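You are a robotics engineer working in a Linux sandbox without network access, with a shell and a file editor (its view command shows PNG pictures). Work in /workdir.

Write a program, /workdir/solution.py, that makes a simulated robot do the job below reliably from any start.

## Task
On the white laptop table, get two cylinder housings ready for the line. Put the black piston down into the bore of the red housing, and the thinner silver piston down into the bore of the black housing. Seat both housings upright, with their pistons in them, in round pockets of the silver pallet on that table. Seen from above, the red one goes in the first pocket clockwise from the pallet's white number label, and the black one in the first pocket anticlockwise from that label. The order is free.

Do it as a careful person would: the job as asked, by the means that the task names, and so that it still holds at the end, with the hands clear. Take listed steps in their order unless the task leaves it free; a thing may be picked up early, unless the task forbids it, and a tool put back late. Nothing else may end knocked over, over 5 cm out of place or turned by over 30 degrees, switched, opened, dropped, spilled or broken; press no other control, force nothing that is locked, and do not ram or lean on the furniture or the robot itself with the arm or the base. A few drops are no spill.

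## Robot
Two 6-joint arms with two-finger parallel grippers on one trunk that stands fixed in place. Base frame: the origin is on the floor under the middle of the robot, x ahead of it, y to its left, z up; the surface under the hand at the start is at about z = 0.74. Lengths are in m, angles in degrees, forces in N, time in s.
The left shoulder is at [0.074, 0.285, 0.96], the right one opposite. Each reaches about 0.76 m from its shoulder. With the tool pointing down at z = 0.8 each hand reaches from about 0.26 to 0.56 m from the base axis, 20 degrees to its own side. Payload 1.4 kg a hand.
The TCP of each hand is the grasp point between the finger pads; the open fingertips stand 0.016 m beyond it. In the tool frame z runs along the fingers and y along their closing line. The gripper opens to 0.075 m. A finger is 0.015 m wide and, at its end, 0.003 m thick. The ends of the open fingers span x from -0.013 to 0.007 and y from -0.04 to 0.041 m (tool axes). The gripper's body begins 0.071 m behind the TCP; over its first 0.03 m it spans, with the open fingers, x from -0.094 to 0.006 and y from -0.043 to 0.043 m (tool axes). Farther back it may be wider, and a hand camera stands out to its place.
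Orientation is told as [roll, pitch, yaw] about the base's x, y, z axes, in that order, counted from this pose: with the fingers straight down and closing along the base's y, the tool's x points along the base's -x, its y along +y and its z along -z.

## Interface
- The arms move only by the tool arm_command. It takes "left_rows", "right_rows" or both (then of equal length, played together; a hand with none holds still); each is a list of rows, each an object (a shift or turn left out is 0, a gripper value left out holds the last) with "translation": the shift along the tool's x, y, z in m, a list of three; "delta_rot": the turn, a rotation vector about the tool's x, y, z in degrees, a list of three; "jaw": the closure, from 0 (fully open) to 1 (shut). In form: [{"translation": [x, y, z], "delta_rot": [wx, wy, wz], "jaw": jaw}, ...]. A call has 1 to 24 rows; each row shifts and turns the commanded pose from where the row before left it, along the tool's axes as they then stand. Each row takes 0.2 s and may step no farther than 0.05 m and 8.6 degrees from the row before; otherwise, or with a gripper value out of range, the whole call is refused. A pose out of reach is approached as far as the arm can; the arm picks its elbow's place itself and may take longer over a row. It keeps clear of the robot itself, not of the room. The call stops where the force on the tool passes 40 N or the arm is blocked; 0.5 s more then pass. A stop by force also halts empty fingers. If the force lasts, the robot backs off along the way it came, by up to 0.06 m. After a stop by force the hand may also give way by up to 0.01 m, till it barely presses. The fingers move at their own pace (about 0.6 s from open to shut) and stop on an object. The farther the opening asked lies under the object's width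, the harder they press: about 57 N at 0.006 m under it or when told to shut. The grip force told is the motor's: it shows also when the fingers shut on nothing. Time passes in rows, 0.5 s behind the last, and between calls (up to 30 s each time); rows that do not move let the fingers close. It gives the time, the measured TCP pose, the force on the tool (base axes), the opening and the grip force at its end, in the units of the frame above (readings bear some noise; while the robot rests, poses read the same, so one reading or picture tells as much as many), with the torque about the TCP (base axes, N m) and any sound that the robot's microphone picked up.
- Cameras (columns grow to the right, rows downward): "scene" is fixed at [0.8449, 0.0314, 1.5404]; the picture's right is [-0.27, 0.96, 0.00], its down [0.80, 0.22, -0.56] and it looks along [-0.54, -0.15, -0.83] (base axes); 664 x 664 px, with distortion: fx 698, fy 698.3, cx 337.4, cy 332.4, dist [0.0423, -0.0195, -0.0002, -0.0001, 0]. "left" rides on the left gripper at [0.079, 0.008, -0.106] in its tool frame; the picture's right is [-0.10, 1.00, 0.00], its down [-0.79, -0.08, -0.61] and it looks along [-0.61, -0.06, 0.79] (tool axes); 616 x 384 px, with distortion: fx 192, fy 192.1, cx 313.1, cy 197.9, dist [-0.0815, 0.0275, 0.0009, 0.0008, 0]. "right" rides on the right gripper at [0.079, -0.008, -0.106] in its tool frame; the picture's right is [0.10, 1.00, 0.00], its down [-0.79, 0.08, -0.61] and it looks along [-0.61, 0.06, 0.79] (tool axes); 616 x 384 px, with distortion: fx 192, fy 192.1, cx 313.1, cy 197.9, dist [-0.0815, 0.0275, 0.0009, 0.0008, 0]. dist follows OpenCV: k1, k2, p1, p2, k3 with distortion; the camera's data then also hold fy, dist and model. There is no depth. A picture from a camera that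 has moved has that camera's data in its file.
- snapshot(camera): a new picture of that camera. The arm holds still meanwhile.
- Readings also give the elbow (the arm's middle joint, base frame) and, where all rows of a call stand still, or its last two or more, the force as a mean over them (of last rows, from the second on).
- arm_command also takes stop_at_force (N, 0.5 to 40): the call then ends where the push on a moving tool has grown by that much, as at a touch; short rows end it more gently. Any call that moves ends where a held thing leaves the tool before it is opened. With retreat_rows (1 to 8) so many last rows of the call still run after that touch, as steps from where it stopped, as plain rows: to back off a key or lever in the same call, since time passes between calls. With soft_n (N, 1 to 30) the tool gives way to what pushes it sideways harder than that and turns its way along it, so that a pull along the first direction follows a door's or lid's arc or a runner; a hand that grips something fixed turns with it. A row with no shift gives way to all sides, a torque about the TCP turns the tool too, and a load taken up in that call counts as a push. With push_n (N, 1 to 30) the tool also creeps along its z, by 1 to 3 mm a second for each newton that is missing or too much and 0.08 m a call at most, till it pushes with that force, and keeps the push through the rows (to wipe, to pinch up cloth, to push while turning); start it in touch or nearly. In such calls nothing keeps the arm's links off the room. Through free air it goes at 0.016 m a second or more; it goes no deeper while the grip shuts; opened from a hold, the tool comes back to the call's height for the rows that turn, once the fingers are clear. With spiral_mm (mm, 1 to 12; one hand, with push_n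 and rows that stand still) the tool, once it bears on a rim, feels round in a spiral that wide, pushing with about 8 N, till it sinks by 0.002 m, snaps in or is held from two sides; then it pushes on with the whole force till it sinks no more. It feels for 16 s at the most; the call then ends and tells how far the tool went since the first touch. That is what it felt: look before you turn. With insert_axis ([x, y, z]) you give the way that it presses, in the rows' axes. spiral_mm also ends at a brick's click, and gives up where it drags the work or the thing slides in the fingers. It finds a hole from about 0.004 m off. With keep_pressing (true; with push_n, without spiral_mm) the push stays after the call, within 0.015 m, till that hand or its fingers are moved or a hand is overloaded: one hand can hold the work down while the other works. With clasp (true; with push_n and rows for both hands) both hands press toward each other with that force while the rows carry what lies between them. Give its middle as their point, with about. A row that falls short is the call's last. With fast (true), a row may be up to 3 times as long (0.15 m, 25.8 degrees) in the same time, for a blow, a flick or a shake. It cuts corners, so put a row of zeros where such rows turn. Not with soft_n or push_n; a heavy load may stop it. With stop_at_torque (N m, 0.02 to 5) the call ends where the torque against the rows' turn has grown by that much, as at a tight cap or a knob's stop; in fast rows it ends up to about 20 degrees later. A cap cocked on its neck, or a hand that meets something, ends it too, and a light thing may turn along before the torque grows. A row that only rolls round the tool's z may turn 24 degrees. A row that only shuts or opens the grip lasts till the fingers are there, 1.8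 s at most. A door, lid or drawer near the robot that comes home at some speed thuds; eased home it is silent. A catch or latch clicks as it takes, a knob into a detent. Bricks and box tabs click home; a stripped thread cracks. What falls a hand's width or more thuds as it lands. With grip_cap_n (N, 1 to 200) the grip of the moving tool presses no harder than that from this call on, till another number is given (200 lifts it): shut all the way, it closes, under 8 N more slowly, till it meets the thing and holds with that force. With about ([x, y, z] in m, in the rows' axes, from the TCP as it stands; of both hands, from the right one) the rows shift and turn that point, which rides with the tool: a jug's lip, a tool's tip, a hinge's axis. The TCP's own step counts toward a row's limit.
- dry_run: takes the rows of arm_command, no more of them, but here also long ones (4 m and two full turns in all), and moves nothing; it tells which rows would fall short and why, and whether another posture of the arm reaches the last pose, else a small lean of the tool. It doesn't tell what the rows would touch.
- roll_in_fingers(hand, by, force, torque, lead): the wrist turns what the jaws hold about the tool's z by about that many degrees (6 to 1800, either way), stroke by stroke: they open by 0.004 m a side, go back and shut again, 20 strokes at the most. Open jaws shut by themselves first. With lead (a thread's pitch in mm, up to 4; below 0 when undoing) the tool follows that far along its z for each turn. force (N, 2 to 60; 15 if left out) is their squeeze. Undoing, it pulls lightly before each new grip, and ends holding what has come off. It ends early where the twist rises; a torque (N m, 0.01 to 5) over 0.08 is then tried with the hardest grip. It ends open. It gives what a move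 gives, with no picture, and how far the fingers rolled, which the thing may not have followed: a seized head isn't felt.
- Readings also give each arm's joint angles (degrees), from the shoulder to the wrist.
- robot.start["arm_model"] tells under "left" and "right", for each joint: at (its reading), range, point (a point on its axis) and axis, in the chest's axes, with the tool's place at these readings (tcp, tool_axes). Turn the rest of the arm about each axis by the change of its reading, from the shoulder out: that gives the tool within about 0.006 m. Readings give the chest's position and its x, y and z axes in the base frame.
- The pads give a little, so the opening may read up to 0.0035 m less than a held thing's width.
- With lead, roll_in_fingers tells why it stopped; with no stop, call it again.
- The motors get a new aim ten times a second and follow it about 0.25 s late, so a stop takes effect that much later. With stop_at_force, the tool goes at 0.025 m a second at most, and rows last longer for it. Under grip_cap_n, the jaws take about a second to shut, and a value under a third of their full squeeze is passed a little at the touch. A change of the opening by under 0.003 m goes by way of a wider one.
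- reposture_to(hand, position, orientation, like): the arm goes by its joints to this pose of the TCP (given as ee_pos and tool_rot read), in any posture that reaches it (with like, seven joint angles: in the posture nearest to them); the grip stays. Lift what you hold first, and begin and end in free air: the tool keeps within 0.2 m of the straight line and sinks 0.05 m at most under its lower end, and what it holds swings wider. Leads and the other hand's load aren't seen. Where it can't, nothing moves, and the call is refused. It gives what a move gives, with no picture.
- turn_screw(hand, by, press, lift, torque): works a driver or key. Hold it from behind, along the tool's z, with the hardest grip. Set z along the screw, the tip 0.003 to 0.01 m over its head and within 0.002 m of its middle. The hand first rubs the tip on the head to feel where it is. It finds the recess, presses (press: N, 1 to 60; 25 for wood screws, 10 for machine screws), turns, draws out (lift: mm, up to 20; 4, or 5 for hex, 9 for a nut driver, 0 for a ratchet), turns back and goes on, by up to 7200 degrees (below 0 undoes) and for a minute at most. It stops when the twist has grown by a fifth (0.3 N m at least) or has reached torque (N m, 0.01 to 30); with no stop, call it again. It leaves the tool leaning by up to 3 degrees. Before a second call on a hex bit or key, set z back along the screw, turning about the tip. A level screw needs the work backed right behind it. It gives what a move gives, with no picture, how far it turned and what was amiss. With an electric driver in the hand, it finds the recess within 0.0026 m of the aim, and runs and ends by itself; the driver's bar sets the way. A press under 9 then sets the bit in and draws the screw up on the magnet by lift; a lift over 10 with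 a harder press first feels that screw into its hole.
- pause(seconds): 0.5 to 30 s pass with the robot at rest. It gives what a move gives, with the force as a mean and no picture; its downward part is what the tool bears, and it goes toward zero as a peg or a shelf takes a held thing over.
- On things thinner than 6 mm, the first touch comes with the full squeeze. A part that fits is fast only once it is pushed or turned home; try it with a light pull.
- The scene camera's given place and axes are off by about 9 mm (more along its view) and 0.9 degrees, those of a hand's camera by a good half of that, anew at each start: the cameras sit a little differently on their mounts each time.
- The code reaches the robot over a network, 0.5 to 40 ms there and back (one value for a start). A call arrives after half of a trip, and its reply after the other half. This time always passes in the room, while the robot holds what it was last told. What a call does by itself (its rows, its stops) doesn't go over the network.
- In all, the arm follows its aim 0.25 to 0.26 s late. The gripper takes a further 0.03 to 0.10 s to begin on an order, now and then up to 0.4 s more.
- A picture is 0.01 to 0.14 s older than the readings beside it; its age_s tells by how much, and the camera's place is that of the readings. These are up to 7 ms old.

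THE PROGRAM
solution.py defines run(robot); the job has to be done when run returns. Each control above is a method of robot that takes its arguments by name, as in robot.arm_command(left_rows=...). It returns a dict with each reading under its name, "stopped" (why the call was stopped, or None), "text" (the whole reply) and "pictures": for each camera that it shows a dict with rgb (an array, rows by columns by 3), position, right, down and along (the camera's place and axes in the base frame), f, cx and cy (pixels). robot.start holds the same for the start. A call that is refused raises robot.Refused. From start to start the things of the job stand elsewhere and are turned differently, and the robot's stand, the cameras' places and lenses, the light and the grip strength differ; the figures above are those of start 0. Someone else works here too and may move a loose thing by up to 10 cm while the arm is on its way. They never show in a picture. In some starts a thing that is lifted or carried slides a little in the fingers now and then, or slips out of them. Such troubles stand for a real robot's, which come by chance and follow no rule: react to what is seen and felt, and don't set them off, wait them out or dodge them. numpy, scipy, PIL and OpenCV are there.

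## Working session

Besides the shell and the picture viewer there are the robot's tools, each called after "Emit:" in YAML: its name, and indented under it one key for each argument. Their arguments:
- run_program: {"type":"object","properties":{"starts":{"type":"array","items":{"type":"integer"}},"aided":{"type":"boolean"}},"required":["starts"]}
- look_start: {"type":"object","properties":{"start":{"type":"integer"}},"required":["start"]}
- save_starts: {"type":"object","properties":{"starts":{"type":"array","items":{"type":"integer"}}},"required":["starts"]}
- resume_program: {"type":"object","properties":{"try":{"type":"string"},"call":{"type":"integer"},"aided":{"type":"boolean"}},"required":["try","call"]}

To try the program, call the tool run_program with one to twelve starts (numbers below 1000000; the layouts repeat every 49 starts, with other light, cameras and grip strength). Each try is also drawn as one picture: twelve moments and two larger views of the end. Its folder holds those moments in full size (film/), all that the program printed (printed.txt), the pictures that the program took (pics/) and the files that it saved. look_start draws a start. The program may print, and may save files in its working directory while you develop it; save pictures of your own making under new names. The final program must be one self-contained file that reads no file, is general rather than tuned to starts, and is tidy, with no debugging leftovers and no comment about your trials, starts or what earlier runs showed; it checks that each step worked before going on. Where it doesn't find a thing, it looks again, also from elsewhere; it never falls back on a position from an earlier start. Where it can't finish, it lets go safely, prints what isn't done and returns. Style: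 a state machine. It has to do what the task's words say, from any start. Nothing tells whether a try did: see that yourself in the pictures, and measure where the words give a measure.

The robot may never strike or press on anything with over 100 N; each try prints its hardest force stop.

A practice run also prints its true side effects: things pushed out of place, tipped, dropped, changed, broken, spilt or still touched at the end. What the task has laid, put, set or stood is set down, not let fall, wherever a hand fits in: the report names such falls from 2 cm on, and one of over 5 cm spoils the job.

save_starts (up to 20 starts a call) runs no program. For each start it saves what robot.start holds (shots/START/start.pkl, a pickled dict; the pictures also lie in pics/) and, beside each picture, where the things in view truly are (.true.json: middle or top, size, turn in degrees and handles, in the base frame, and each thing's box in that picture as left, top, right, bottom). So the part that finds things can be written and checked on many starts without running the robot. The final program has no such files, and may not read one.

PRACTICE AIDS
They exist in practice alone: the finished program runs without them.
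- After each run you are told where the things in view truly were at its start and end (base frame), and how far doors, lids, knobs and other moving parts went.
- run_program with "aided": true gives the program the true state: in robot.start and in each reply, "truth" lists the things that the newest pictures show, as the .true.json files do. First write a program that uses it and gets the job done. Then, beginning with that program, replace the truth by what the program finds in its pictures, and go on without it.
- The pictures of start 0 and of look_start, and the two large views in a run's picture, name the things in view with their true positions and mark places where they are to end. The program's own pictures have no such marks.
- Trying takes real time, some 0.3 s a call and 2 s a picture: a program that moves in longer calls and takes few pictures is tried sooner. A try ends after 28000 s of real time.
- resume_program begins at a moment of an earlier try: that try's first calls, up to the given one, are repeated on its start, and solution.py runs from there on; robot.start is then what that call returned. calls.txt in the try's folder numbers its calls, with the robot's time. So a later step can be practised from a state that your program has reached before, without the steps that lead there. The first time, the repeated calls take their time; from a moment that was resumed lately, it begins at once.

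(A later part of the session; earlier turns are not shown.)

```bash
cd /workdir/dev/src; cat 50_find.py 55_world.py
```

```text
# ---------------------------------------------------------------- finding things

def level_picture(view, image, centre, half, step, z):
    """The picture as it would look from straight above for things at height z, and what of it shows."""
    offsets = span(half, step)
    places = np.stack(np.broadcast_arrays(centre[0] + offsets, centre[1] + offsets[:, None], z), -1)
    pixels = view.project(places)
    return sample(image, pixels), view.shows(pixels, 1), places


def match_pattern(level, places, pattern, yaw_step):
    """The level pose at which a square pattern, turned about its middle, best matches a level picture."""
    middle, matches = len(pattern) // 2, []
    for yaw in np.arange(0, 360, yaw_step):
        turning = cv2.getRotationMatrix2D((middle, middle), -float(yaw), 1)
        scores = cv2.matchTemplate(level, cv2.warpAffine(pattern, turning, pattern.shape[:2]), cv2.TM_CCORR)
        _, score, _, (column, row) = cv2.minMaxLoc(scores)
        matches.append((score, yaw, row + middle, column + middle))
    _, yaw, row, column = max(matches)
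    return frame(places[row, column], turn(yaw * DEG * Z))


def fine_detail(image):
    return np.clip(image - cv2.medianBlur(cv2.medianBlur(image, 5), 5), -0.12, 0.12)


def pallet_pattern(step):
    x, y = np.meshgrid(*[span(0.09, step / 3)] * 2)
    pocket = np.hypot(np.abs(x) - Pallet.pocket[0], np.abs(y) - Pallet.pocket[1]) - 21 * MM
    shade = -0.35 * np.exp(np.minimum(pocket, 0) / (3 * MM)) * (pocket < 0)
    shade -= 0.4 * (np.hypot(np.abs(x) - 11 * MM, np.abs(y) - 72.5 * MM) < 4 * MM) + 0.8 * (np.hypot(x, y) < 3 * MM)
    across, along = np.abs(x - 48.7 * MM), np.abs(y - 2 * MM)
    shade += 0.35 * ((across < 7.7 * MM) & (along < 25 * MM)) - 0.8 * ((across < 3 * MM) & (along < 21 * MM))
    shade = cv2.blur(shade.astype(np.float32), (3, 3))[::3, ::3]
    return cv2.GaussianBlur(fine_detail(np.ascontiguousarray(shade)), (0, 0), 0.7)


def search_pallet(view, centre, half, z=Pallet.top_z):
    """Fit of the pallet's pockets, screws and label where they match best within `half` of a place."""
    step = 2 * MM
    grey = cv2.GaussianBlur(view.rgb @ GREY, (0, 0), 0.6)
    level, shown, places = level_picture(view, grey, centre, half + 0.09, step, z)
    guess = match_pattern(fine_detail(np.log(level + 15)) * shown, places, pallet_pattern(step), 4)
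    pose = fit_outline(view, Pallet, guess, [0.02] * 3 + [0.1] * 3, reach=6).pose
    pose = max((pose, pose @ frame(rotation=turn(np.pi * Z))), key=lambda pose: lettering(view, pose))
    return fit_outline(view, Pallet, pose, [0.01] * 3 + [0.05] * 3, reach=2.5)


def lettering(view, pose):
    """How much the brightness changes along the line on which this pose of the pallet has its label."""
    pixels = view.project(carry(pose, grid(48.7 * MM + span(2 * MM, MM), 2 * MM + span(20 * MM, MM), [0])))
    grey = sample(view.rgb @ GREY, pixels)[view.shows(pixels)]
    return np.std(np.log(grey + 15)) if len(grey) > 20 else 0.1


def search_cell(view):
    """Fit of the laptop, the paper and the table's edges, starting from the green lead and the dark laptop."""
    step, half = 5 * MM, 0.4
    level, shown, places = level_picture(view, np.log(view.rgb + 10), 0.35 * X, 0.45 + half, step, TABLE_Z + 8 * MM)
    green = cv2.GaussianBlur((level @ np.float32([-0.5, 1, -0.5]) - 0.15).clip(0, 0.3), (0, 0), 1)
    detail = np.tanh(3 * (level @ GREY - cv2.GaussianBlur(level @ GREY, (0, 0), 4)))
    middle = int(round(half / step))
    lead, laptop = np.zeros((2, 2 * middle + 1, 2 * middle + 1), np.float32)
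    drawn = [np.round((points - Cell.work_middle[:2]) / step + middle).astype(np.int32) for points in (Cell.lead, Cell.laptop)]
    cv2.polylines(lead, drawn[:1], False, 30.0, 2)
    cv2.fillConvexPoly(laptop, drawn[1], -1.0)
    pattern = np.dstack([lead, laptop - cv2.GaussianBlur(laptop, (0, 0), 4)])
    guess = match_pattern(np.dstack([green, detail]) * shown[..., None], places, pattern, 2)
    guesses = [levelled(guess @ frame(-Cell.work_middle @ turn(-yaw * Z), turn(yaw * Z)), TABLE_Z) for yaw in span(3 * DEG, DEG)]
    shifts = grid(span(0.024, 2 * MM), span(0.024, 2 * MM), span(0.012, 0.012))
    starts = [best_shift(view, Cell, guess, shifts)[0] for guess in guesses]
    fits = [fit_outline(view, Cell, start, [0.008] * 3 + [0.7 * DEG] * 3, reach=reach) for start in starts for reach in (3, 7)]
    return max(fits, key=lambda fit: fit.support)


def striking_places(view, part, centre, half, floor):
    """Places where something of the part's colour and size stands out from its surroundings, best first."""
    step, around = 2 * MM, part.radius + 16 * MM
    image = cv2.GaussianBlur(view.rgb, (0, 0), 0.6)
    level, shown, places = level_picture(view, image, centre, half + around, step, floor + 10 * MM)
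    background = cv2.medianBlur(level.astype(np.uint8), 2 * int(around / step) + 5)
    change = np.log((level + 15) / (background + np.float32(15))) * shown[..., None]
    red, green, dark = change[..., 0] - change[..., 1], change[..., 1] - change[..., 2], -change.max(-1)
    if part.shiny:
        other = np.uint8((red > 0.2) | (green > 0.15) | (dark > 1.0) | ~shown)
        other = cv2.dilate(cv2.morphologyEx(other, cv2.MORPH_OPEN, np.ones((2, 2), np.uint8)), np.ones((5, 5), np.uint8))
        signal = 5 * np.abs(change @ GREY).clip(0, 0.2) * (1 - other)
    else:
        signal = (red if part.colour == "red" else dark).clip(0, 1)
    score = cv2.GaussianBlur(signal, (0, 0), 0.5 * part.radius / step)
    peaks = (score == cv2.dilate(score, np.ones((9, 9), np.uint8))) & (score > 0.1) & shown
    return places[peaks][np.argsort(-score[peaks])]


def colour_at(view, part, pose):
    """Name of the colour that shows inside the part's outline at this pose."""
    edges = part.outline(carry(inverse(pose), view.eye))
    _, pixels, normals = in_picture(view, edges, pose)
    visible = view.shows(pixels)
    if not visible.any():
        return None
    inside = np.median(sample(view.rgb, pixels - 1.5 * normals)[visible], 0) + 5
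    outside = np.percentile(sample(view.rgb, pixels + 3 * normals)[visible] @ GREY, 85) + 5
    if inside[0] > 1.5 * inside[1]:
        return "red"
    if inside[1] > 1.25 * max(inside[0], inside[2]):
        return "green"
    return "black" if inside @ GREY < 0.42 * outside else "silver"


def fit_part(view, part, guesses, half, tilt=2 * DEG, rise=4 * MM):
    """The best fit of a part within `half` of any of these poses, or None if it isn't to be seen there."""
    starts = []
    for guess in guesses:
        steps = span(half, max(half / 16, 1 / view.scale(guess[:3, 3])))
        starts.append(best_shift(view, part, guess, grid(steps, steps, [0])))
    starts.sort(key=lambda start: -start[1])
    fits = [fit_outline(view, part, pose, [5 * MM, 5 * MM, rise, tilt, tilt, tilt], reach=2.5) for pose, _ in starts[:8]]
    return max((fit for fit in fits if believable(view, part, fit)), key=lambda fit: fit.evidence, default=None)


def believable(view, part, fit):
    return fit.seen > 0.5 and fit.support > (0.3 if part.shiny else 0.4) and colour_at(view, part, fit.pose) == part.colour


def fit_resting(view, part, places, half, floor):
    """The part near any of these places: upright if that fits well, else lying or leaning near the first few."""
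    axes = part.resting_axes()
    upright = fit_part(view, part, [part.resting(place, axes[0], floor) for place in places], half)
    places = ([part.middle(upright.pose)] if upright else []) + list(places[:3])
    other = fit_part(view, part, [part.resting(place, axis, floor) for place in places for axis in axes[1:]], min(half, 12 * MM), 8 * DEG)
    return upright if upright and (other is None or upright.evidence > 0.8 * other.evidence) else other


def search_part(view, part, centre, half, floor, possible):
    """The best fit of a part on a floor within `half` of a place, among places that `possible` allows."""
    places = [place for place in striking_places(view, part, centre, half, floor) if possible(place)]
    return fit_resting(view, part, places[:40], 16 * MM, floor)
# ---------------------------------------------------------------- what stands where

@dataclass
class Solid:
    """A box, or a cylinder about its z axis: the pose of its middle and its half sizes."""
    pose: np.ndarray
    half: np.ndarray
    is_round: bool = False

    def distance(self, points):
        local = np.abs((points - self.pose[:3, 3]) @ self.pose[:3, :3])
        beyond = [local[..., axis] - self.half[axis] for axis in range(3)]
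        if self.is_round:
            beyond[:2] = [np.hypot(local[..., 0], local[..., 1]) - self.half[0]]
        return np.sqrt(sum(gap.clip(0) ** 2 for gap in beyond)) + np.maximum.reduce(beyond).clip(None, 0)


def box(pose, low, high):
    """A box by two opposite corners, in mm in a frame."""
    low, high = np.array(low) * MM, np.array(high) * MM
    return Solid(pose @ frame((low + high) / 2), (high - low) / 2)


TABLE = box(frame(TABLE_Z * Z), (-900, -1200, -200), (1500, 1200, 0))
HOUSING_TOP_Z = Pallet.top_z - Pallet.pocket_depth + RED_HOUSING.height
FLOORS = (TABLE_Z, Pallet.top_z, HOUSING_TOP_Z, TABLE_Z + Cell.laptop_height)


class World:
    """The poses of the cell, the pallet and the parts, as far as they are known."""
    pocket_sides = {RED_HOUSING: -1, BLACK_HOUSING: 1}      # clockwise and anticlockwise from the label
    housing_for = {BLACK_PISTON: RED_HOUSING, SILVER_PISTON: BLACK_HOUSING}

    def __init__(self):
        self.cell = self.pallet = None
        self.parts = {}
        self.placed = set()

    def seat(self, part):
        """The pose in which a part is to end."""
        if part.kind == "housing":
            return self.pallet @ frame([*Pallet.pocket * [1, self.pocket_sides[part]], -Pallet.pocket_depth])
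        housing = self.housing_for[part]
        return (self.parts[housing] if housing in self.placed else self.seat(housing)) @ frame(BORE_FLOOR * Z)

    def over_pallet(self, place):
        return self.pallet is not None and np.all(np.abs(carry(inverse(self.pallet), place)[:2]) < Pallet.half_size)

    def on_pallet(self):
        return {part: pose for part, pose in self.parts.items() if self.over_pallet(part.middle(pose))}

    def move_pallet(self, pose):
        """Take a new pose of the pallet; what stands on it goes with it."""
        pose = levelled(pose, Pallet.top_z)
        for part, before in self.on_pallet().items():
            self.parts[part] = pose @ inverse(self.pallet) @ before
        self.pallet = pose

    def floor_at(self, place):
        """Height of what a part would stand on at a place; None off the table."""
        if self.over_pallet(place):
            taken = any(length((pose[:3, 3] - place)[:2]) < part.radius for part, pose in self.parts.items() if part in self.placed)
            return HOUSING_TOP_Z if taken else Pallet.top_z
        spot = tuple(map(float, carry(inverse(self.cell), place)[:2]))
        for area, height in ((Cell.laptop, Cell.laptop_height), (Cell.table, 0)):
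            if cv2.pointPolygonTest(np.float32(area), spot, False) > 0:
                return TABLE_Z + height
        return None

    def furniture(self):
        """The laptop and its lid, the next station and the robot's own beam."""
        lid = self.cell @ frame(29 * MM * Z, turn(125 * DEG * X))
        return [box(self.cell, (-370, -12, 0), (0, 250, 24)),
                box(lid, (-370, -8, -6), (0, 250, 10)),
                box(self.cell, (445, -500, -200), (1200, 290, 85)),
                box(self.cell, (520, -500, 0), (1200, 290, 250)),
                box(frame(), (-60, -425, 825), (190, 425, 895))]

    def obstacles(self, without=()):
        """All that stands on or over the table: the furniture, the plug and its lead, the pallet and the parts."""
        solids = self.furniture() + [box(self.cell, (0, 152, 0), (36, 168, 30))]
        for start, end in zip(Cell.lead, Cell.lead[1:]):
            stretch = self.cell @ frame([*start, 0], turn(bearing(end - start) * Z))
            solids.append(box(stretch, (0, -4, 0), (length(end - start) / MM, 4, 10)))
        if self.pallet is not None:
            solids.append(box(self.pallet, (*-Pallet.half_size / MM, -41), (*Pallet.half_size / MM, 0)))
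        for part, pose in self.parts.items():
            if part not in without:
                solids.append(Solid(pose @ frame(0.5 * part.height * Z), np.array([part.radius, part.radius, 0.5 * part.height]), True))
        return solids
```

```bash
cd /workdir/dev/src; cat 60_plan.py 65_watch.py
```

```text
# ---------------------------------------------------------------- planning
# A hold is the pose of a held part in the tool frame. The pads keep the part's axis in their plane, so a
# hold has one angle, its lean: how far the fingers lean from the vertical when the part is upright.

OPENING = {"housing": 58 * MM, "piston": 24 * MM}
GRIP_BELOW_TOP = {"housing": 10 * MM, "piston": 4 * MM}
FINGERTIP_Z = 16 * MM

# Spheres (x, y, z, radius in mm) that fill a finger, with y counted outward from its pad, and the hand.
FINGER_SPHERES = np.array(
    [(x, size, z, size) for xs, z, size in (((-1, 5), 14.5, 1.7), ((-7, -1, 4.5), 8, 2.3), ((-14, -5, 4), 2, 2.8),
                                            ((-21, -9, 3), -11, 4), ((-28, -13, 1), -24, 6.5),
                                            ((-42, -22, -2), -39, 10), ((-65, -36, -8), -56, 15)) for x in xs]) * MM
HAND_SPHERES = np.array(
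    [(x, y, -86, 17) for x in (-81, -56, -32, -7) for y in (-36, -12, 12, 36)]
    + [(-44, 0, z, 35) for z in (-120, -150)] + [(x, 0, -135, 12) for x in (10, 35, 60)]) * MM
CAMERA_SPHERE = np.array([0, 0, -10, 19]) * MM

# A part goes into its hole tilted, sliding toward its low edge till that edge finds the far wall. Each
# step gives its foot's place ahead of and above the pocket's floor or the bore's mouth, and the share of
# the tilt. The last steps aim beyond what the part can reach, so that the soft arm presses it home.
SLIDES = {"housing": np.array([(-5, 13, 1), (-2.5, 4, 1), (1, -1, 1), (4, -3, 1), (1, -5, 0)]) * [MM, MM, 1],
          "piston": np.array([(-7, 8, 1), (-2, 1, 1), (1, -3.5, 1), (2.5, -8, 1), (0, -9, 0.35)]) * [MM, MM, 1]}
SLIDE_TILTS = {"housing": {8: 0, -8: 1.5}, "piston": {20: 0, 12: 0.3, 28: 0.3, -14: 1.5}}       # degrees: cost
SKEWS = {"housing": np.radians([0, 8]), "piston": np.radians([0, 8, 16, 25, 35, 45])}
DETOUR_COST = 6.0


def skew_cost(skew):
    return (skew / (12 * DEG)) ** 2


def lean_of(axes_in_tool):
    return np.arctan2(-axes_in_tool[..., 0], -axes_in_tool[..., 2])


def hold_with(origin, lean):
    return frame(origin, tool_axes(0, lean, 0).T)


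def squared_up(part, hold):
    """The hold as the closed pads make it: centred between them, with the part's axis in their plane."""
    gripped = (part.height - GRIP_BELOW_TOP[part.kind]) * Z
    turned = hold_with(np.zeros(3), lean_of(hold[:3, 2]))
    return shifted(turned, carry(hold, gripped) * [1, 0, 1] - carry(turned, gripped))


def load_spheres(part, hold):
    """Spheres that fill a held part, in the tool frame."""
    size = 4 * MM
    around = (part.radius - size) * heading(np.arange(8) * 45 * DEG)
    levels = (size,) if part.kind == "piston" else (size, part.height - size)
    points = np.vstack([around + z * Z for z in levels])
    return np.c_[carry(hold, points), np.full(len(points), size)]


@dataclass
class Grasp:
    cost: float
    axes: np.ndarray            # of the tool
    bite: float                 # how far the fingertips reach past the gripped point
    away: np.ndarray            # direction from which the hand comes and in which it lifts

    def tool(self, part, pose, back=0.0):
        gripped = carry(pose, (part.height - GRIP_BELOW_TOP[part.kind]) * Z)
        return frame(gripped - self.axes[..., 2] * (FINGERTIP_Z - self.bite) + back * self.away, self.axes)


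@dataclass
class Slide:
    cost: float
    spin: float                 # bearing of the hand
    plane: float                # bearing of the plane in which the arm bends
    tilt: float

    def tool(self, hold, target, step):
        ahead, up, share = step
        origin = target + np.asarray(np.sign(self.tilt) * ahead)[..., None] * heading(self.plane) + up * Z
        axes = turns(Z, self.plane) @ turns(Y, share * self.tilt) @ turns(Z, self.spin - self.plane)
        return frame(origin, axes) @ inverse(hold)


@dataclass
class SetDown:
    cost: float
    pose: np.ndarray            # of the part as it touches the table


class Planner:
    """Chooses poses and ways for one arm that keep clear of all that the world holds."""

    def __init__(self, arm, world):
        self.arm, self.world = arm, world

    def strain(self, postures, opening, margins, without=(), load=np.zeros((0, 4))):
        """Cost of postures for coming near things and joint limits; infinite where they touch or are out of reach.

        `margins` are the gaps wished for at the fingers with their load, and at the rest of the arm.
        """
        room = self.arm.room(postures)
        costs, valid = np.full(room.shape, np.inf), room > 0
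        links = link_frames(self.arm.base, postures[valid])
        fingers = [(FINGER_SPHERES + [0, opening / 2, 0, 0]) * [1, side, 1, 1] for side in (-1, 1)]
        camera = np.r_[carry(self.arm.mount, CAMERA_SPHERE[:3]), CAMERA_SPHERE[3]]
        forearm = [(x, 0, FOREARM[2], 0.04) for x in np.linspace(0, FOREARM[0], 5)]
        wrist = [(0, 0, 0, 0.042)] + [(WRIST_LINK, 0, z, 0.036) for z in (0, 0.03, 0.058)]
        groups = [(links[-1], np.vstack([*fingers, load]), margins[0]), (links[-1], np.vstack([HAND_SPHERES, camera]), margins[1]),
                  (links[2], np.array(forearm), margins[1]), (links[3], np.array(wrist), margins[1])]
        solids = [TABLE, *self.world.obstacles(without)]
        lack = np.zeros((len(solids), valid.sum()))
        for (origins, axes), spheres, wished in groups:
            middle = spheres[:, :3].mean(0)
            size = (length(spheres[:, :3] - middle) + spheres[:, 3]).max()
            for solid, worst in zip(solids, lack):
                near = solid.distance(origins + axes @ middle) < size + wished
                gaps = solid.distance(origins[near, None] + spheres[:, :3] @ axes[near].swapaxes(1, 2)) - spheres[:, 3]
                worst[near] = np.maximum(worst[near], 1 - gaps.min(1) / wished)
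        costs[valid] = np.sum(3 * lack ** 2 + 30 * (lack - 0.7).clip(0) + 1000 * (lack - 1).clip(0), 0)
        return costs + 0.5 * (1 - room / (15 * DEG)).clip(0) ** 2

    def close_strain(self, tools, *args, **options):
        """The strain of tool poses for work close to things, with a preference for a straight wrist."""
        postures = solve_joints(self.arm.base, tools)
        costs = self.strain(postures, *args, margins=(8 * MM, 20 * MM), **options)
        costs += np.nan_to_num(0.5 * postures[..., WRIST_YAW] ** 2 + 0.15 * postures[..., ROLL] ** 2)
        return np.where(costs < 25, costs, np.inf)

    def way(self, goal, margin, load=np.zeros((0, 4))):
        """Postures from here to a goal: the straight way in joint angles, raised or drawn in where it must be."""
        arm = self.arm
        line = np.array([arm.joints, *arm.rows_to(arm.joints, goal, 0.55), goal])
        rises = np.array([0, 10, 20, 32, 46, 62, 80, 100, 125, 155, 190, 230]) * MM
        pulls = np.array([0, 20, 45, 80, 125]) * MM
        shifts = rises[:, None, None] * Z - pulls[:, None] * heading(line[:, SWING])[:, None, None]
        tools = shifted(tool_pose(arm.base, line)[:, None, None], shifts)
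        postures = solve_joints(arm.base, tools)
        postures[:, 0, 0] = line
        costs = self.strain(postures, arm.width, (margin, margin + 10 * MM), load=load)
        costs[[0, -1], 0, 0] = 0
        nodes, edges = np.arange(costs.size).reshape(costs.shape), []
        for step in itertools.product((0, 1), (-1, 0, 1), (-1, 0, 1)):
            here, there = (tuple(slice(max(sign * d, 0), n + min(sign * d, 0)) for d, n in zip(step, costs.shape)) for sign in (-1, 1))
            distance = length(tools[there][..., :3, 3] - tools[here][..., :3, 3]) + 0.01
            edges.append(np.stack([distance * (1 + costs[here] + costs[there]), nodes[here], nodes[there]]).reshape(3, -1))
        weights, starts, ends = np.hstack(edges)[:, np.isfinite(np.hstack(edges)[0])]
        graph = sparse.csr_matrix((weights, (starts.astype(int), ends.astype(int))), (costs.size,) * 2)
        before, route = dijkstra(graph, indices=0, return_predecessors=True)[1], [nodes[-1, 0, 0]]
        while route[-1] > 0:
            route.append(before[route[-1]])
        if route[-1] < 0 or costs.flat[route].max() > max(60, 1.2 * costs[1, 0, 0]):
            return None
        return list(postures.reshape(-1, 6)[route[-2::-1]])

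    def blocked(self, eyes, target):
        """Whether furniture stands between each eye and a place."""
        rays = target + (eyes - target)[:, None] * np.linspace(0.12, 1, 25)[:, None]
        return np.any([solid.distance(rays).min(1) < 4 * MM for solid in self.world.furniture()], 0)

    def viewpoint(self, target, distance, lean, roll=0.0, margin=25 * MM, load=np.zeros((0, 4))):
        """A posture from which the hand's camera sees a place from about this distance, or None."""
        arm = self.arm
        aside, leans, farther = grid(span(90 * DEG, 15 * DEG), np.arange(-20, 51, 5) * DEG, [1, 1.2, 1.5, 1.9]).T
        axes = tool_axes(bearing(target - arm.base) + aside, leans, roll)
        sights = (axes @ unit(np.array([-0.33, 0, 1]))) * distance * farther[:, None]
        postures = solve_joints(arm.base, frame(target - sights - axes @ arm.mount[:3, 3], axes))
        costs = self.strain(postures, arm.width, (margin, margin), load=load)
        costs += aside ** 2 + 3 * (leans - lean) ** 2 + 2 * (farther - 1)
        costs += 5 * self.blocked(target - sights, target)
        return postures[costs.argmin()] if costs.min() < 12 else None

    def slide(self, part, hold):
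        """The best way to slide a part that is held so into its place, or None."""
        target = self.entry(part)
        aside, tilts = grid(span(100 * DEG, 10 * DEG), list(SLIDE_TILTS[part.kind])).T
        spins = bearing(target - self.arm.base) + aside
        planes = np.nan_to_num(solve_joints(self.arm.base, frame(target, turns(Z, spins)) @ inverse(hold), stretch=True)[:, SWING])
        slides, steps = Slide(0, spins, planes, tilts * DEG), SLIDES[part.kind]
        sunk = steps[-1] * [0, part.kind == "piston", 1]
        without = [part, self.world.housing_for.get(part)]
        costs = np.max([self.close_strain(slides.tool(hold, target, step), OPENING[part.kind], without=without)
                        for step in (steps[0] + [0, 0.02, 0], steps[0], steps[1] + [0.008, 0, 0], sunk)], 0)
        lean = lean_of(hold[:3, 2]) - tilts * DEG
        costs += [SLIDE_TILTS[part.kind][tilt] for tilt in tilts] + 2 * (lean - 15 * DEG) ** 2 + 0.5 * aside ** 2
        best = costs.argmin()
        return Slide(costs[best], spins[best], planes[best], tilts[best] * DEG) if np.isfinite(costs[best]) else None

    def entry(self, part):
        """The place from which the steps of a part's slide are counted."""
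        seat = self.world.seat(part)[:3, 3]
        return seat if part.kind == "housing" else seat + (RED_HOUSING.height - BORE_FLOOR) * Z

    def free_spots(self, part):
        """A few places on the table, well within reach, where a part can be set down and taken again."""
        spots = carry(self.world.cell, grid(np.arange(0.06, 0.35, 0.02), np.arange(-0.06, 0.39, 0.02), [0.005]))
        gaps = np.min([solid.distance(spots) for solid in self.world.obstacles([part])], 0) - part.radius
        costs = 30 * (0.05 - gaps).clip(0) + 6 * np.abs(length((spots - self.arm.base)[:, :2]) - 0.41)
        chosen = []
        for spot in spots[np.argsort(costs)][np.sort(costs) < 1.5]:
            if all(length(spot - other) > 0.07 for other in chosen):
                chosen.append(spot)
        return chosen[:4]

    def set_down(self, part, hold):
        """The best way to put a held part on the table: so that it comes to stand upright, or else on its side."""
        lying = part.lying_tilt
        options = [(tilt * DEG, (tilt / 20) ** 2) for tilt in range(-30, 31, 10)] + [(-lying, DETOUR_COST), (lying, DETOUR_COST)]
        poses, costs = [], []
        for rank, spot in enumerate(self.free_spots(part)):
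            for (tilt, cost), aside in itertools.product(options, span(150 * DEG, 30 * DEG)):
                axes = turn((bearing(spot - self.arm.base) + aside) * Z) @ turn(tilt * Y)
                poses.append(frame(part.resting(spot, axes[:, 2], TABLE_Z)[:3, 3], axes))
                costs.append(cost + 0.1 * rank + (abs(tilt) == lying) * abs(np.cos(aside)))
        if not poses:
            return None
        tools = np.array(poses) @ inverse(hold)
        costs += np.max([self.close_strain(shifted(tools, up * Z), OPENING[part.kind], without=[part]) for up in (0, 0.04)], 0)
        return SetDown(costs.min(), poses[costs.argmin()]) if np.isfinite(costs.min()) else None

    def grasps(self, part, skew):
        """For each lean at which a part can be taken where it lies, the best grasp whose closing line is so skew to it."""
        pose, opening = self.world.parts[part], OPENING[part.kind]
        aside, leans, skews = grid(span(175 * DEG, 7 * DEG), span(145 * DEG, 5 * DEG), sorted({-skew, skew})).T
        spins = bearing(pose[:3, 3] - self.arm.base) + aside
        axes = upright_to(pose[:3, 2]) @ turns(Z, spins) @ turns(X, skews) @ tool_axes(0, leans, 0)
        downward = axes[:, 2, 2] < -0.45
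        axes, leans, found = axes[downward], leans[downward], {}
        for (bite, shallow), slant in itertools.product(((6 * MM, 0), (3 * MM, 1.5)), (0, 3)):
            away = Z - slant * axes[..., 2]
            grasps = Grasp(0, axes, bite, unit(away - axes[..., 1] * axes[:, 2:, 1]))
            costs = shallow + 0.07 * slant + skew_cost(skew) + self.close_strain(grasps.tool(part, pose), opening, without=[part])
            for back in (0.03, 0.06):
                left = np.isfinite(costs)
                tools = grasps.tool(part, pose, back)[left]
                costs[left] += 0.5 * self.close_strain(tools, opening, without=[part])
                costs[left] += 2 * self.blocked((tools @ self.arm.mount)[:, :3, 3], part.middle(pose))
            for index in np.flatnonzero(np.isfinite(costs)):
                if leans[index] not in found or costs[index] < found[leans[index]].cost:
                    found[leans[index]] = Grasp(costs[index], axes[index], bite, grasps.away[index])
        return sorted(found.values(), key=lambda grasp: grasp.cost)

    def onward(self, part, hold, detour):
        """The better of sliding a held part into its place and setting it down for a new grip, or None."""
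        slide = self.slide(part, hold)
        if slide and slide.cost < detour:
            return slide
        down = self.set_down(part, hold)
        steps = [slide, down and replace(down, cost=down.cost + detour)]
        return min(filter(None, steps), key=lambda step: step.cost, default=None)

    def grasp(self, part, detour):
        """The grasp that is best together with the putting down that it allows, or None."""
        pose, best = self.world.parts[part], Grasp(np.inf, None, None, None)
        for skew in SKEWS[part.kind]:
            for grasp in self.grasps(part, skew) if skew_cost(skew) + 1 < best.cost else []:
                if grasp.cost < best.cost:
                    step = self.onward(part, squared_up(part, inverse(grasp.tool(part, pose)) @ pose), detour)
                    if step and grasp.cost + step.cost < best.cost:
                        best = replace(grasp, cost=grasp.cost + step.cost)
        return best if np.isfinite(best.cost) else None

    def still_suits(self, grasp, part, planned):
        """Whether a grasp that was planned for one pose of a part will do for the pose that it has now."""
        pose = self.world.parts[part]
        if length(pose[:3, 3] - planned[:3, 3]) > 20 * MM or angle_between(pose[:3, 2], planned[:3, 2]) > 6 * DEG:
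            return False
        return self.close_strain(grasp.tool(part, pose)[None], OPENING[part.kind], without=[part])[0] < grasp.cost + 2
# ---------------------------------------------------------------- keeping track

PALLET_SUPPORT = 0.45
PALLET_NOISE = [0.5 * MM] * 3 + [0.15 * DEG] * 3
PART_NOISE = [1 * MM] * 6
HEIGHT, HEIGHT_AND_TILT, WHOLE_POSE = [2], [2, 3, 4], [0, 1, 2, 3, 4, 5]


def discover(view, world, part, centre, half):
    """Look for a part within `half` of a place, on anything that it might rest on; whether it was found."""
    others = {other: pose for other, pose in world.parts.items() if other != part and other not in world.placed}

    def free(place):
        return all(length((place - other.middle(pose))[:2]) > other.radius + 4 * MM for other, pose in others.items())

    for floor in FLOORS:
        fit = search_part(view, part, centre, half, floor, lambda place: world.floor_at(place) == floor and free(place))
        if fit and free(part.middle(fit.pose)):
            world.parts[part] = come_to_rest(part, fit.pose, fit.covariance, floor)
            return True
    return False


def come_to_rest(part, pose, covariance, floor):
    """A fitted pose brought onto its floor, mostly along the line of sight, where the fit is least sure."""
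    pose = shifted(pose, covariance[:3, 2] / (covariance[2, 2] + PART_NOISE[2] ** 2) * (floor - part.lowest(pose)))
    return part.resting(part.middle(pose), Z if tilt_of(pose) < 8 * DEG else pose[:3, 2], floor)


class Observer:
    """Brings the world and an arm's offsets up to date from that arm's pictures."""

    def __init__(self, arm, world):
        self.arm, self.world = arm, world

    def pallet(self, view, held=()):
        """Whether the pallet shows within a finger's width of where it was."""
        clear = view.without([*self.world.on_pallet().items(), *held])
        guess, _ = best_shift(clear, Pallet, self.world.pallet, grid(span(15 * MM, MM), span(15 * MM, MM), span(5 * MM, 5 * MM)))
        fit = fit_outline(clear, Pallet, guess, [5 * MM] * 3 + [1.5 * DEG] * 3, reach=3)
        if fit.support < PALLET_SUPPORT or fit.evidence < 20:
            return False
        self.world.move_pallet(self.arm.correct(view, fit, levelled(fit.pose, Pallet.top_z), HEIGHT_AND_TILT, PALLET_NOISE))
        return True

    def part(self, view, part, half, anew=False):
        """Whether a loose part shows within `half` of where it was; `anew` also asks how it lies."""
        world = self.world
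        on_pallet = part in world.on_pallet() and self.pallet(view)
        pose = world.parts[part]
        floor = world.floor_at(part.middle(pose)) or TABLE_Z
        clear = view.without((other, at) for other, at in world.parts.items() if length(at[:3, 3] - view.eye) < length(pose[:3, 3] - view.eye))
        fit = fit_resting(clear, part, [part.middle(pose)], half, floor) if anew and not on_pallet else None
        fit = fit or fit_part(clear, part, [pose], half, 2 * DEG if tilt_of(pose) < DEG else 6 * DEG)
        if fit is None:
            return False
        if on_pallet:
            world.parts[part] = fit.pose
        else:
            pose = self.arm.correct(view, fit, shifted(fit.pose, (floor - part.lowest(fit.pose)) * Z), HEIGHT, PART_NOISE)
            world.parts[part] = come_to_rest(part, pose, fit.covariance, floor)
        return True

    def neighbours(self, view, part):
        """Place anew the loose parts near a part, which the fingers must miss."""
        world = self.world
        for other, pose in list(world.parts.items()):
            if other != part and other not in world.on_pallet() and length(pose[:3, 3] - world.parts[part][:3, 3]) < 0.12:
                fit = fit_part(view, other, [pose], 16 * MM, 2 * DEG if tilt_of(pose) < DEG else 6 * DEG)
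                if fit:
                    world.parts[other] = come_to_rest(other, fit.pose, fit.covariance, other.lowest(pose))

    def hold(self, view, part, hold):
        """The hold as the picture shows it; the part may have slid or turned between the pads."""
        tool = self.arm.tool
        gripped = frame(carry(hold, (part.height - GRIP_BELOW_TOP[part.kind]) * Z))
        shifts = grid(span(9 * MM, MM), [0], span(9 * MM, MM)) @ tool[:3, :3].T
        turned = [gripped @ frame(rotation=turn(angle * Y)) @ inverse(gripped) @ hold for angle in span(35 * DEG, 7 * DEG)]
        starts = sorted((best_shift(view, part, tool @ guess, shifts) for guess in turned), key=lambda start: -start[1])
        spread = [1.5 * MM, 0.5 * MM, 1.5 * MM, 0.5 * DEG, 3 * DEG, 0.5 * DEG]
        kept, *slid = (fit_outline(view, part, pose, spread, tool[:3, :3], 3) for pose in [tool @ hold] + [pose for pose, _ in starts[:3]])
        best = max(kept, *slid, key=lambda fit: fit.evidence * (1.2 if fit is kept else 1))
        if best.support < 0.3:
            return hold
        seen = inverse(tool) @ best.pose
        return hold_with(seen[:3, 3], lean_of(seen[:3, 2]))

    def housing_seated(self, view, part, held=()):
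        """Whether a housing stands on the floor of its pocket. Where else near it it shows is noted too."""
        seat, clear = self.world.seat(part), view.without(held)
        on_rim = [part.resting(seat[:3, 3], unit(Z + 0.11 * heading(k * 60 * DEG)), seat[2, 3]) for k in range(6)]
        fit = fit_part(clear, part, [seat, shifted(seat, Pallet.pocket_depth * Z), *on_rim], 10 * MM, 4 * DEG)
        if fit is None:
            return False
        offset = fit.pose[:3, 3] - seat[:3, 3]
        seated = length(offset[:2]) < 4 * MM and offset[2] + part.radius * np.sin(tilt_of(fit.pose)) < 2.4 * MM
        self.world.parts[part] = fit_outline(clear, part, seat, [0.8 * MM] * 2 + [0.3 * MM] + [0.3 * DEG] * 3, reach=2).pose if seated else fit.pose
        return seated

    def piston_seated(self, view, part):
        """Whether the end of a piston's rod shows in the bore, at the height that it has when it is right down."""
        seat = self.world.seat(part)
        pose, score = best_shift(view, RodEnd(part), seat, grid(span(MM, 0.5 * MM), span(MM, 0.5 * MM), np.arange(-3, 26) * MM))
        return score > 5 and pose[2, 3] - seat[2, 3] < 5 * MM
```

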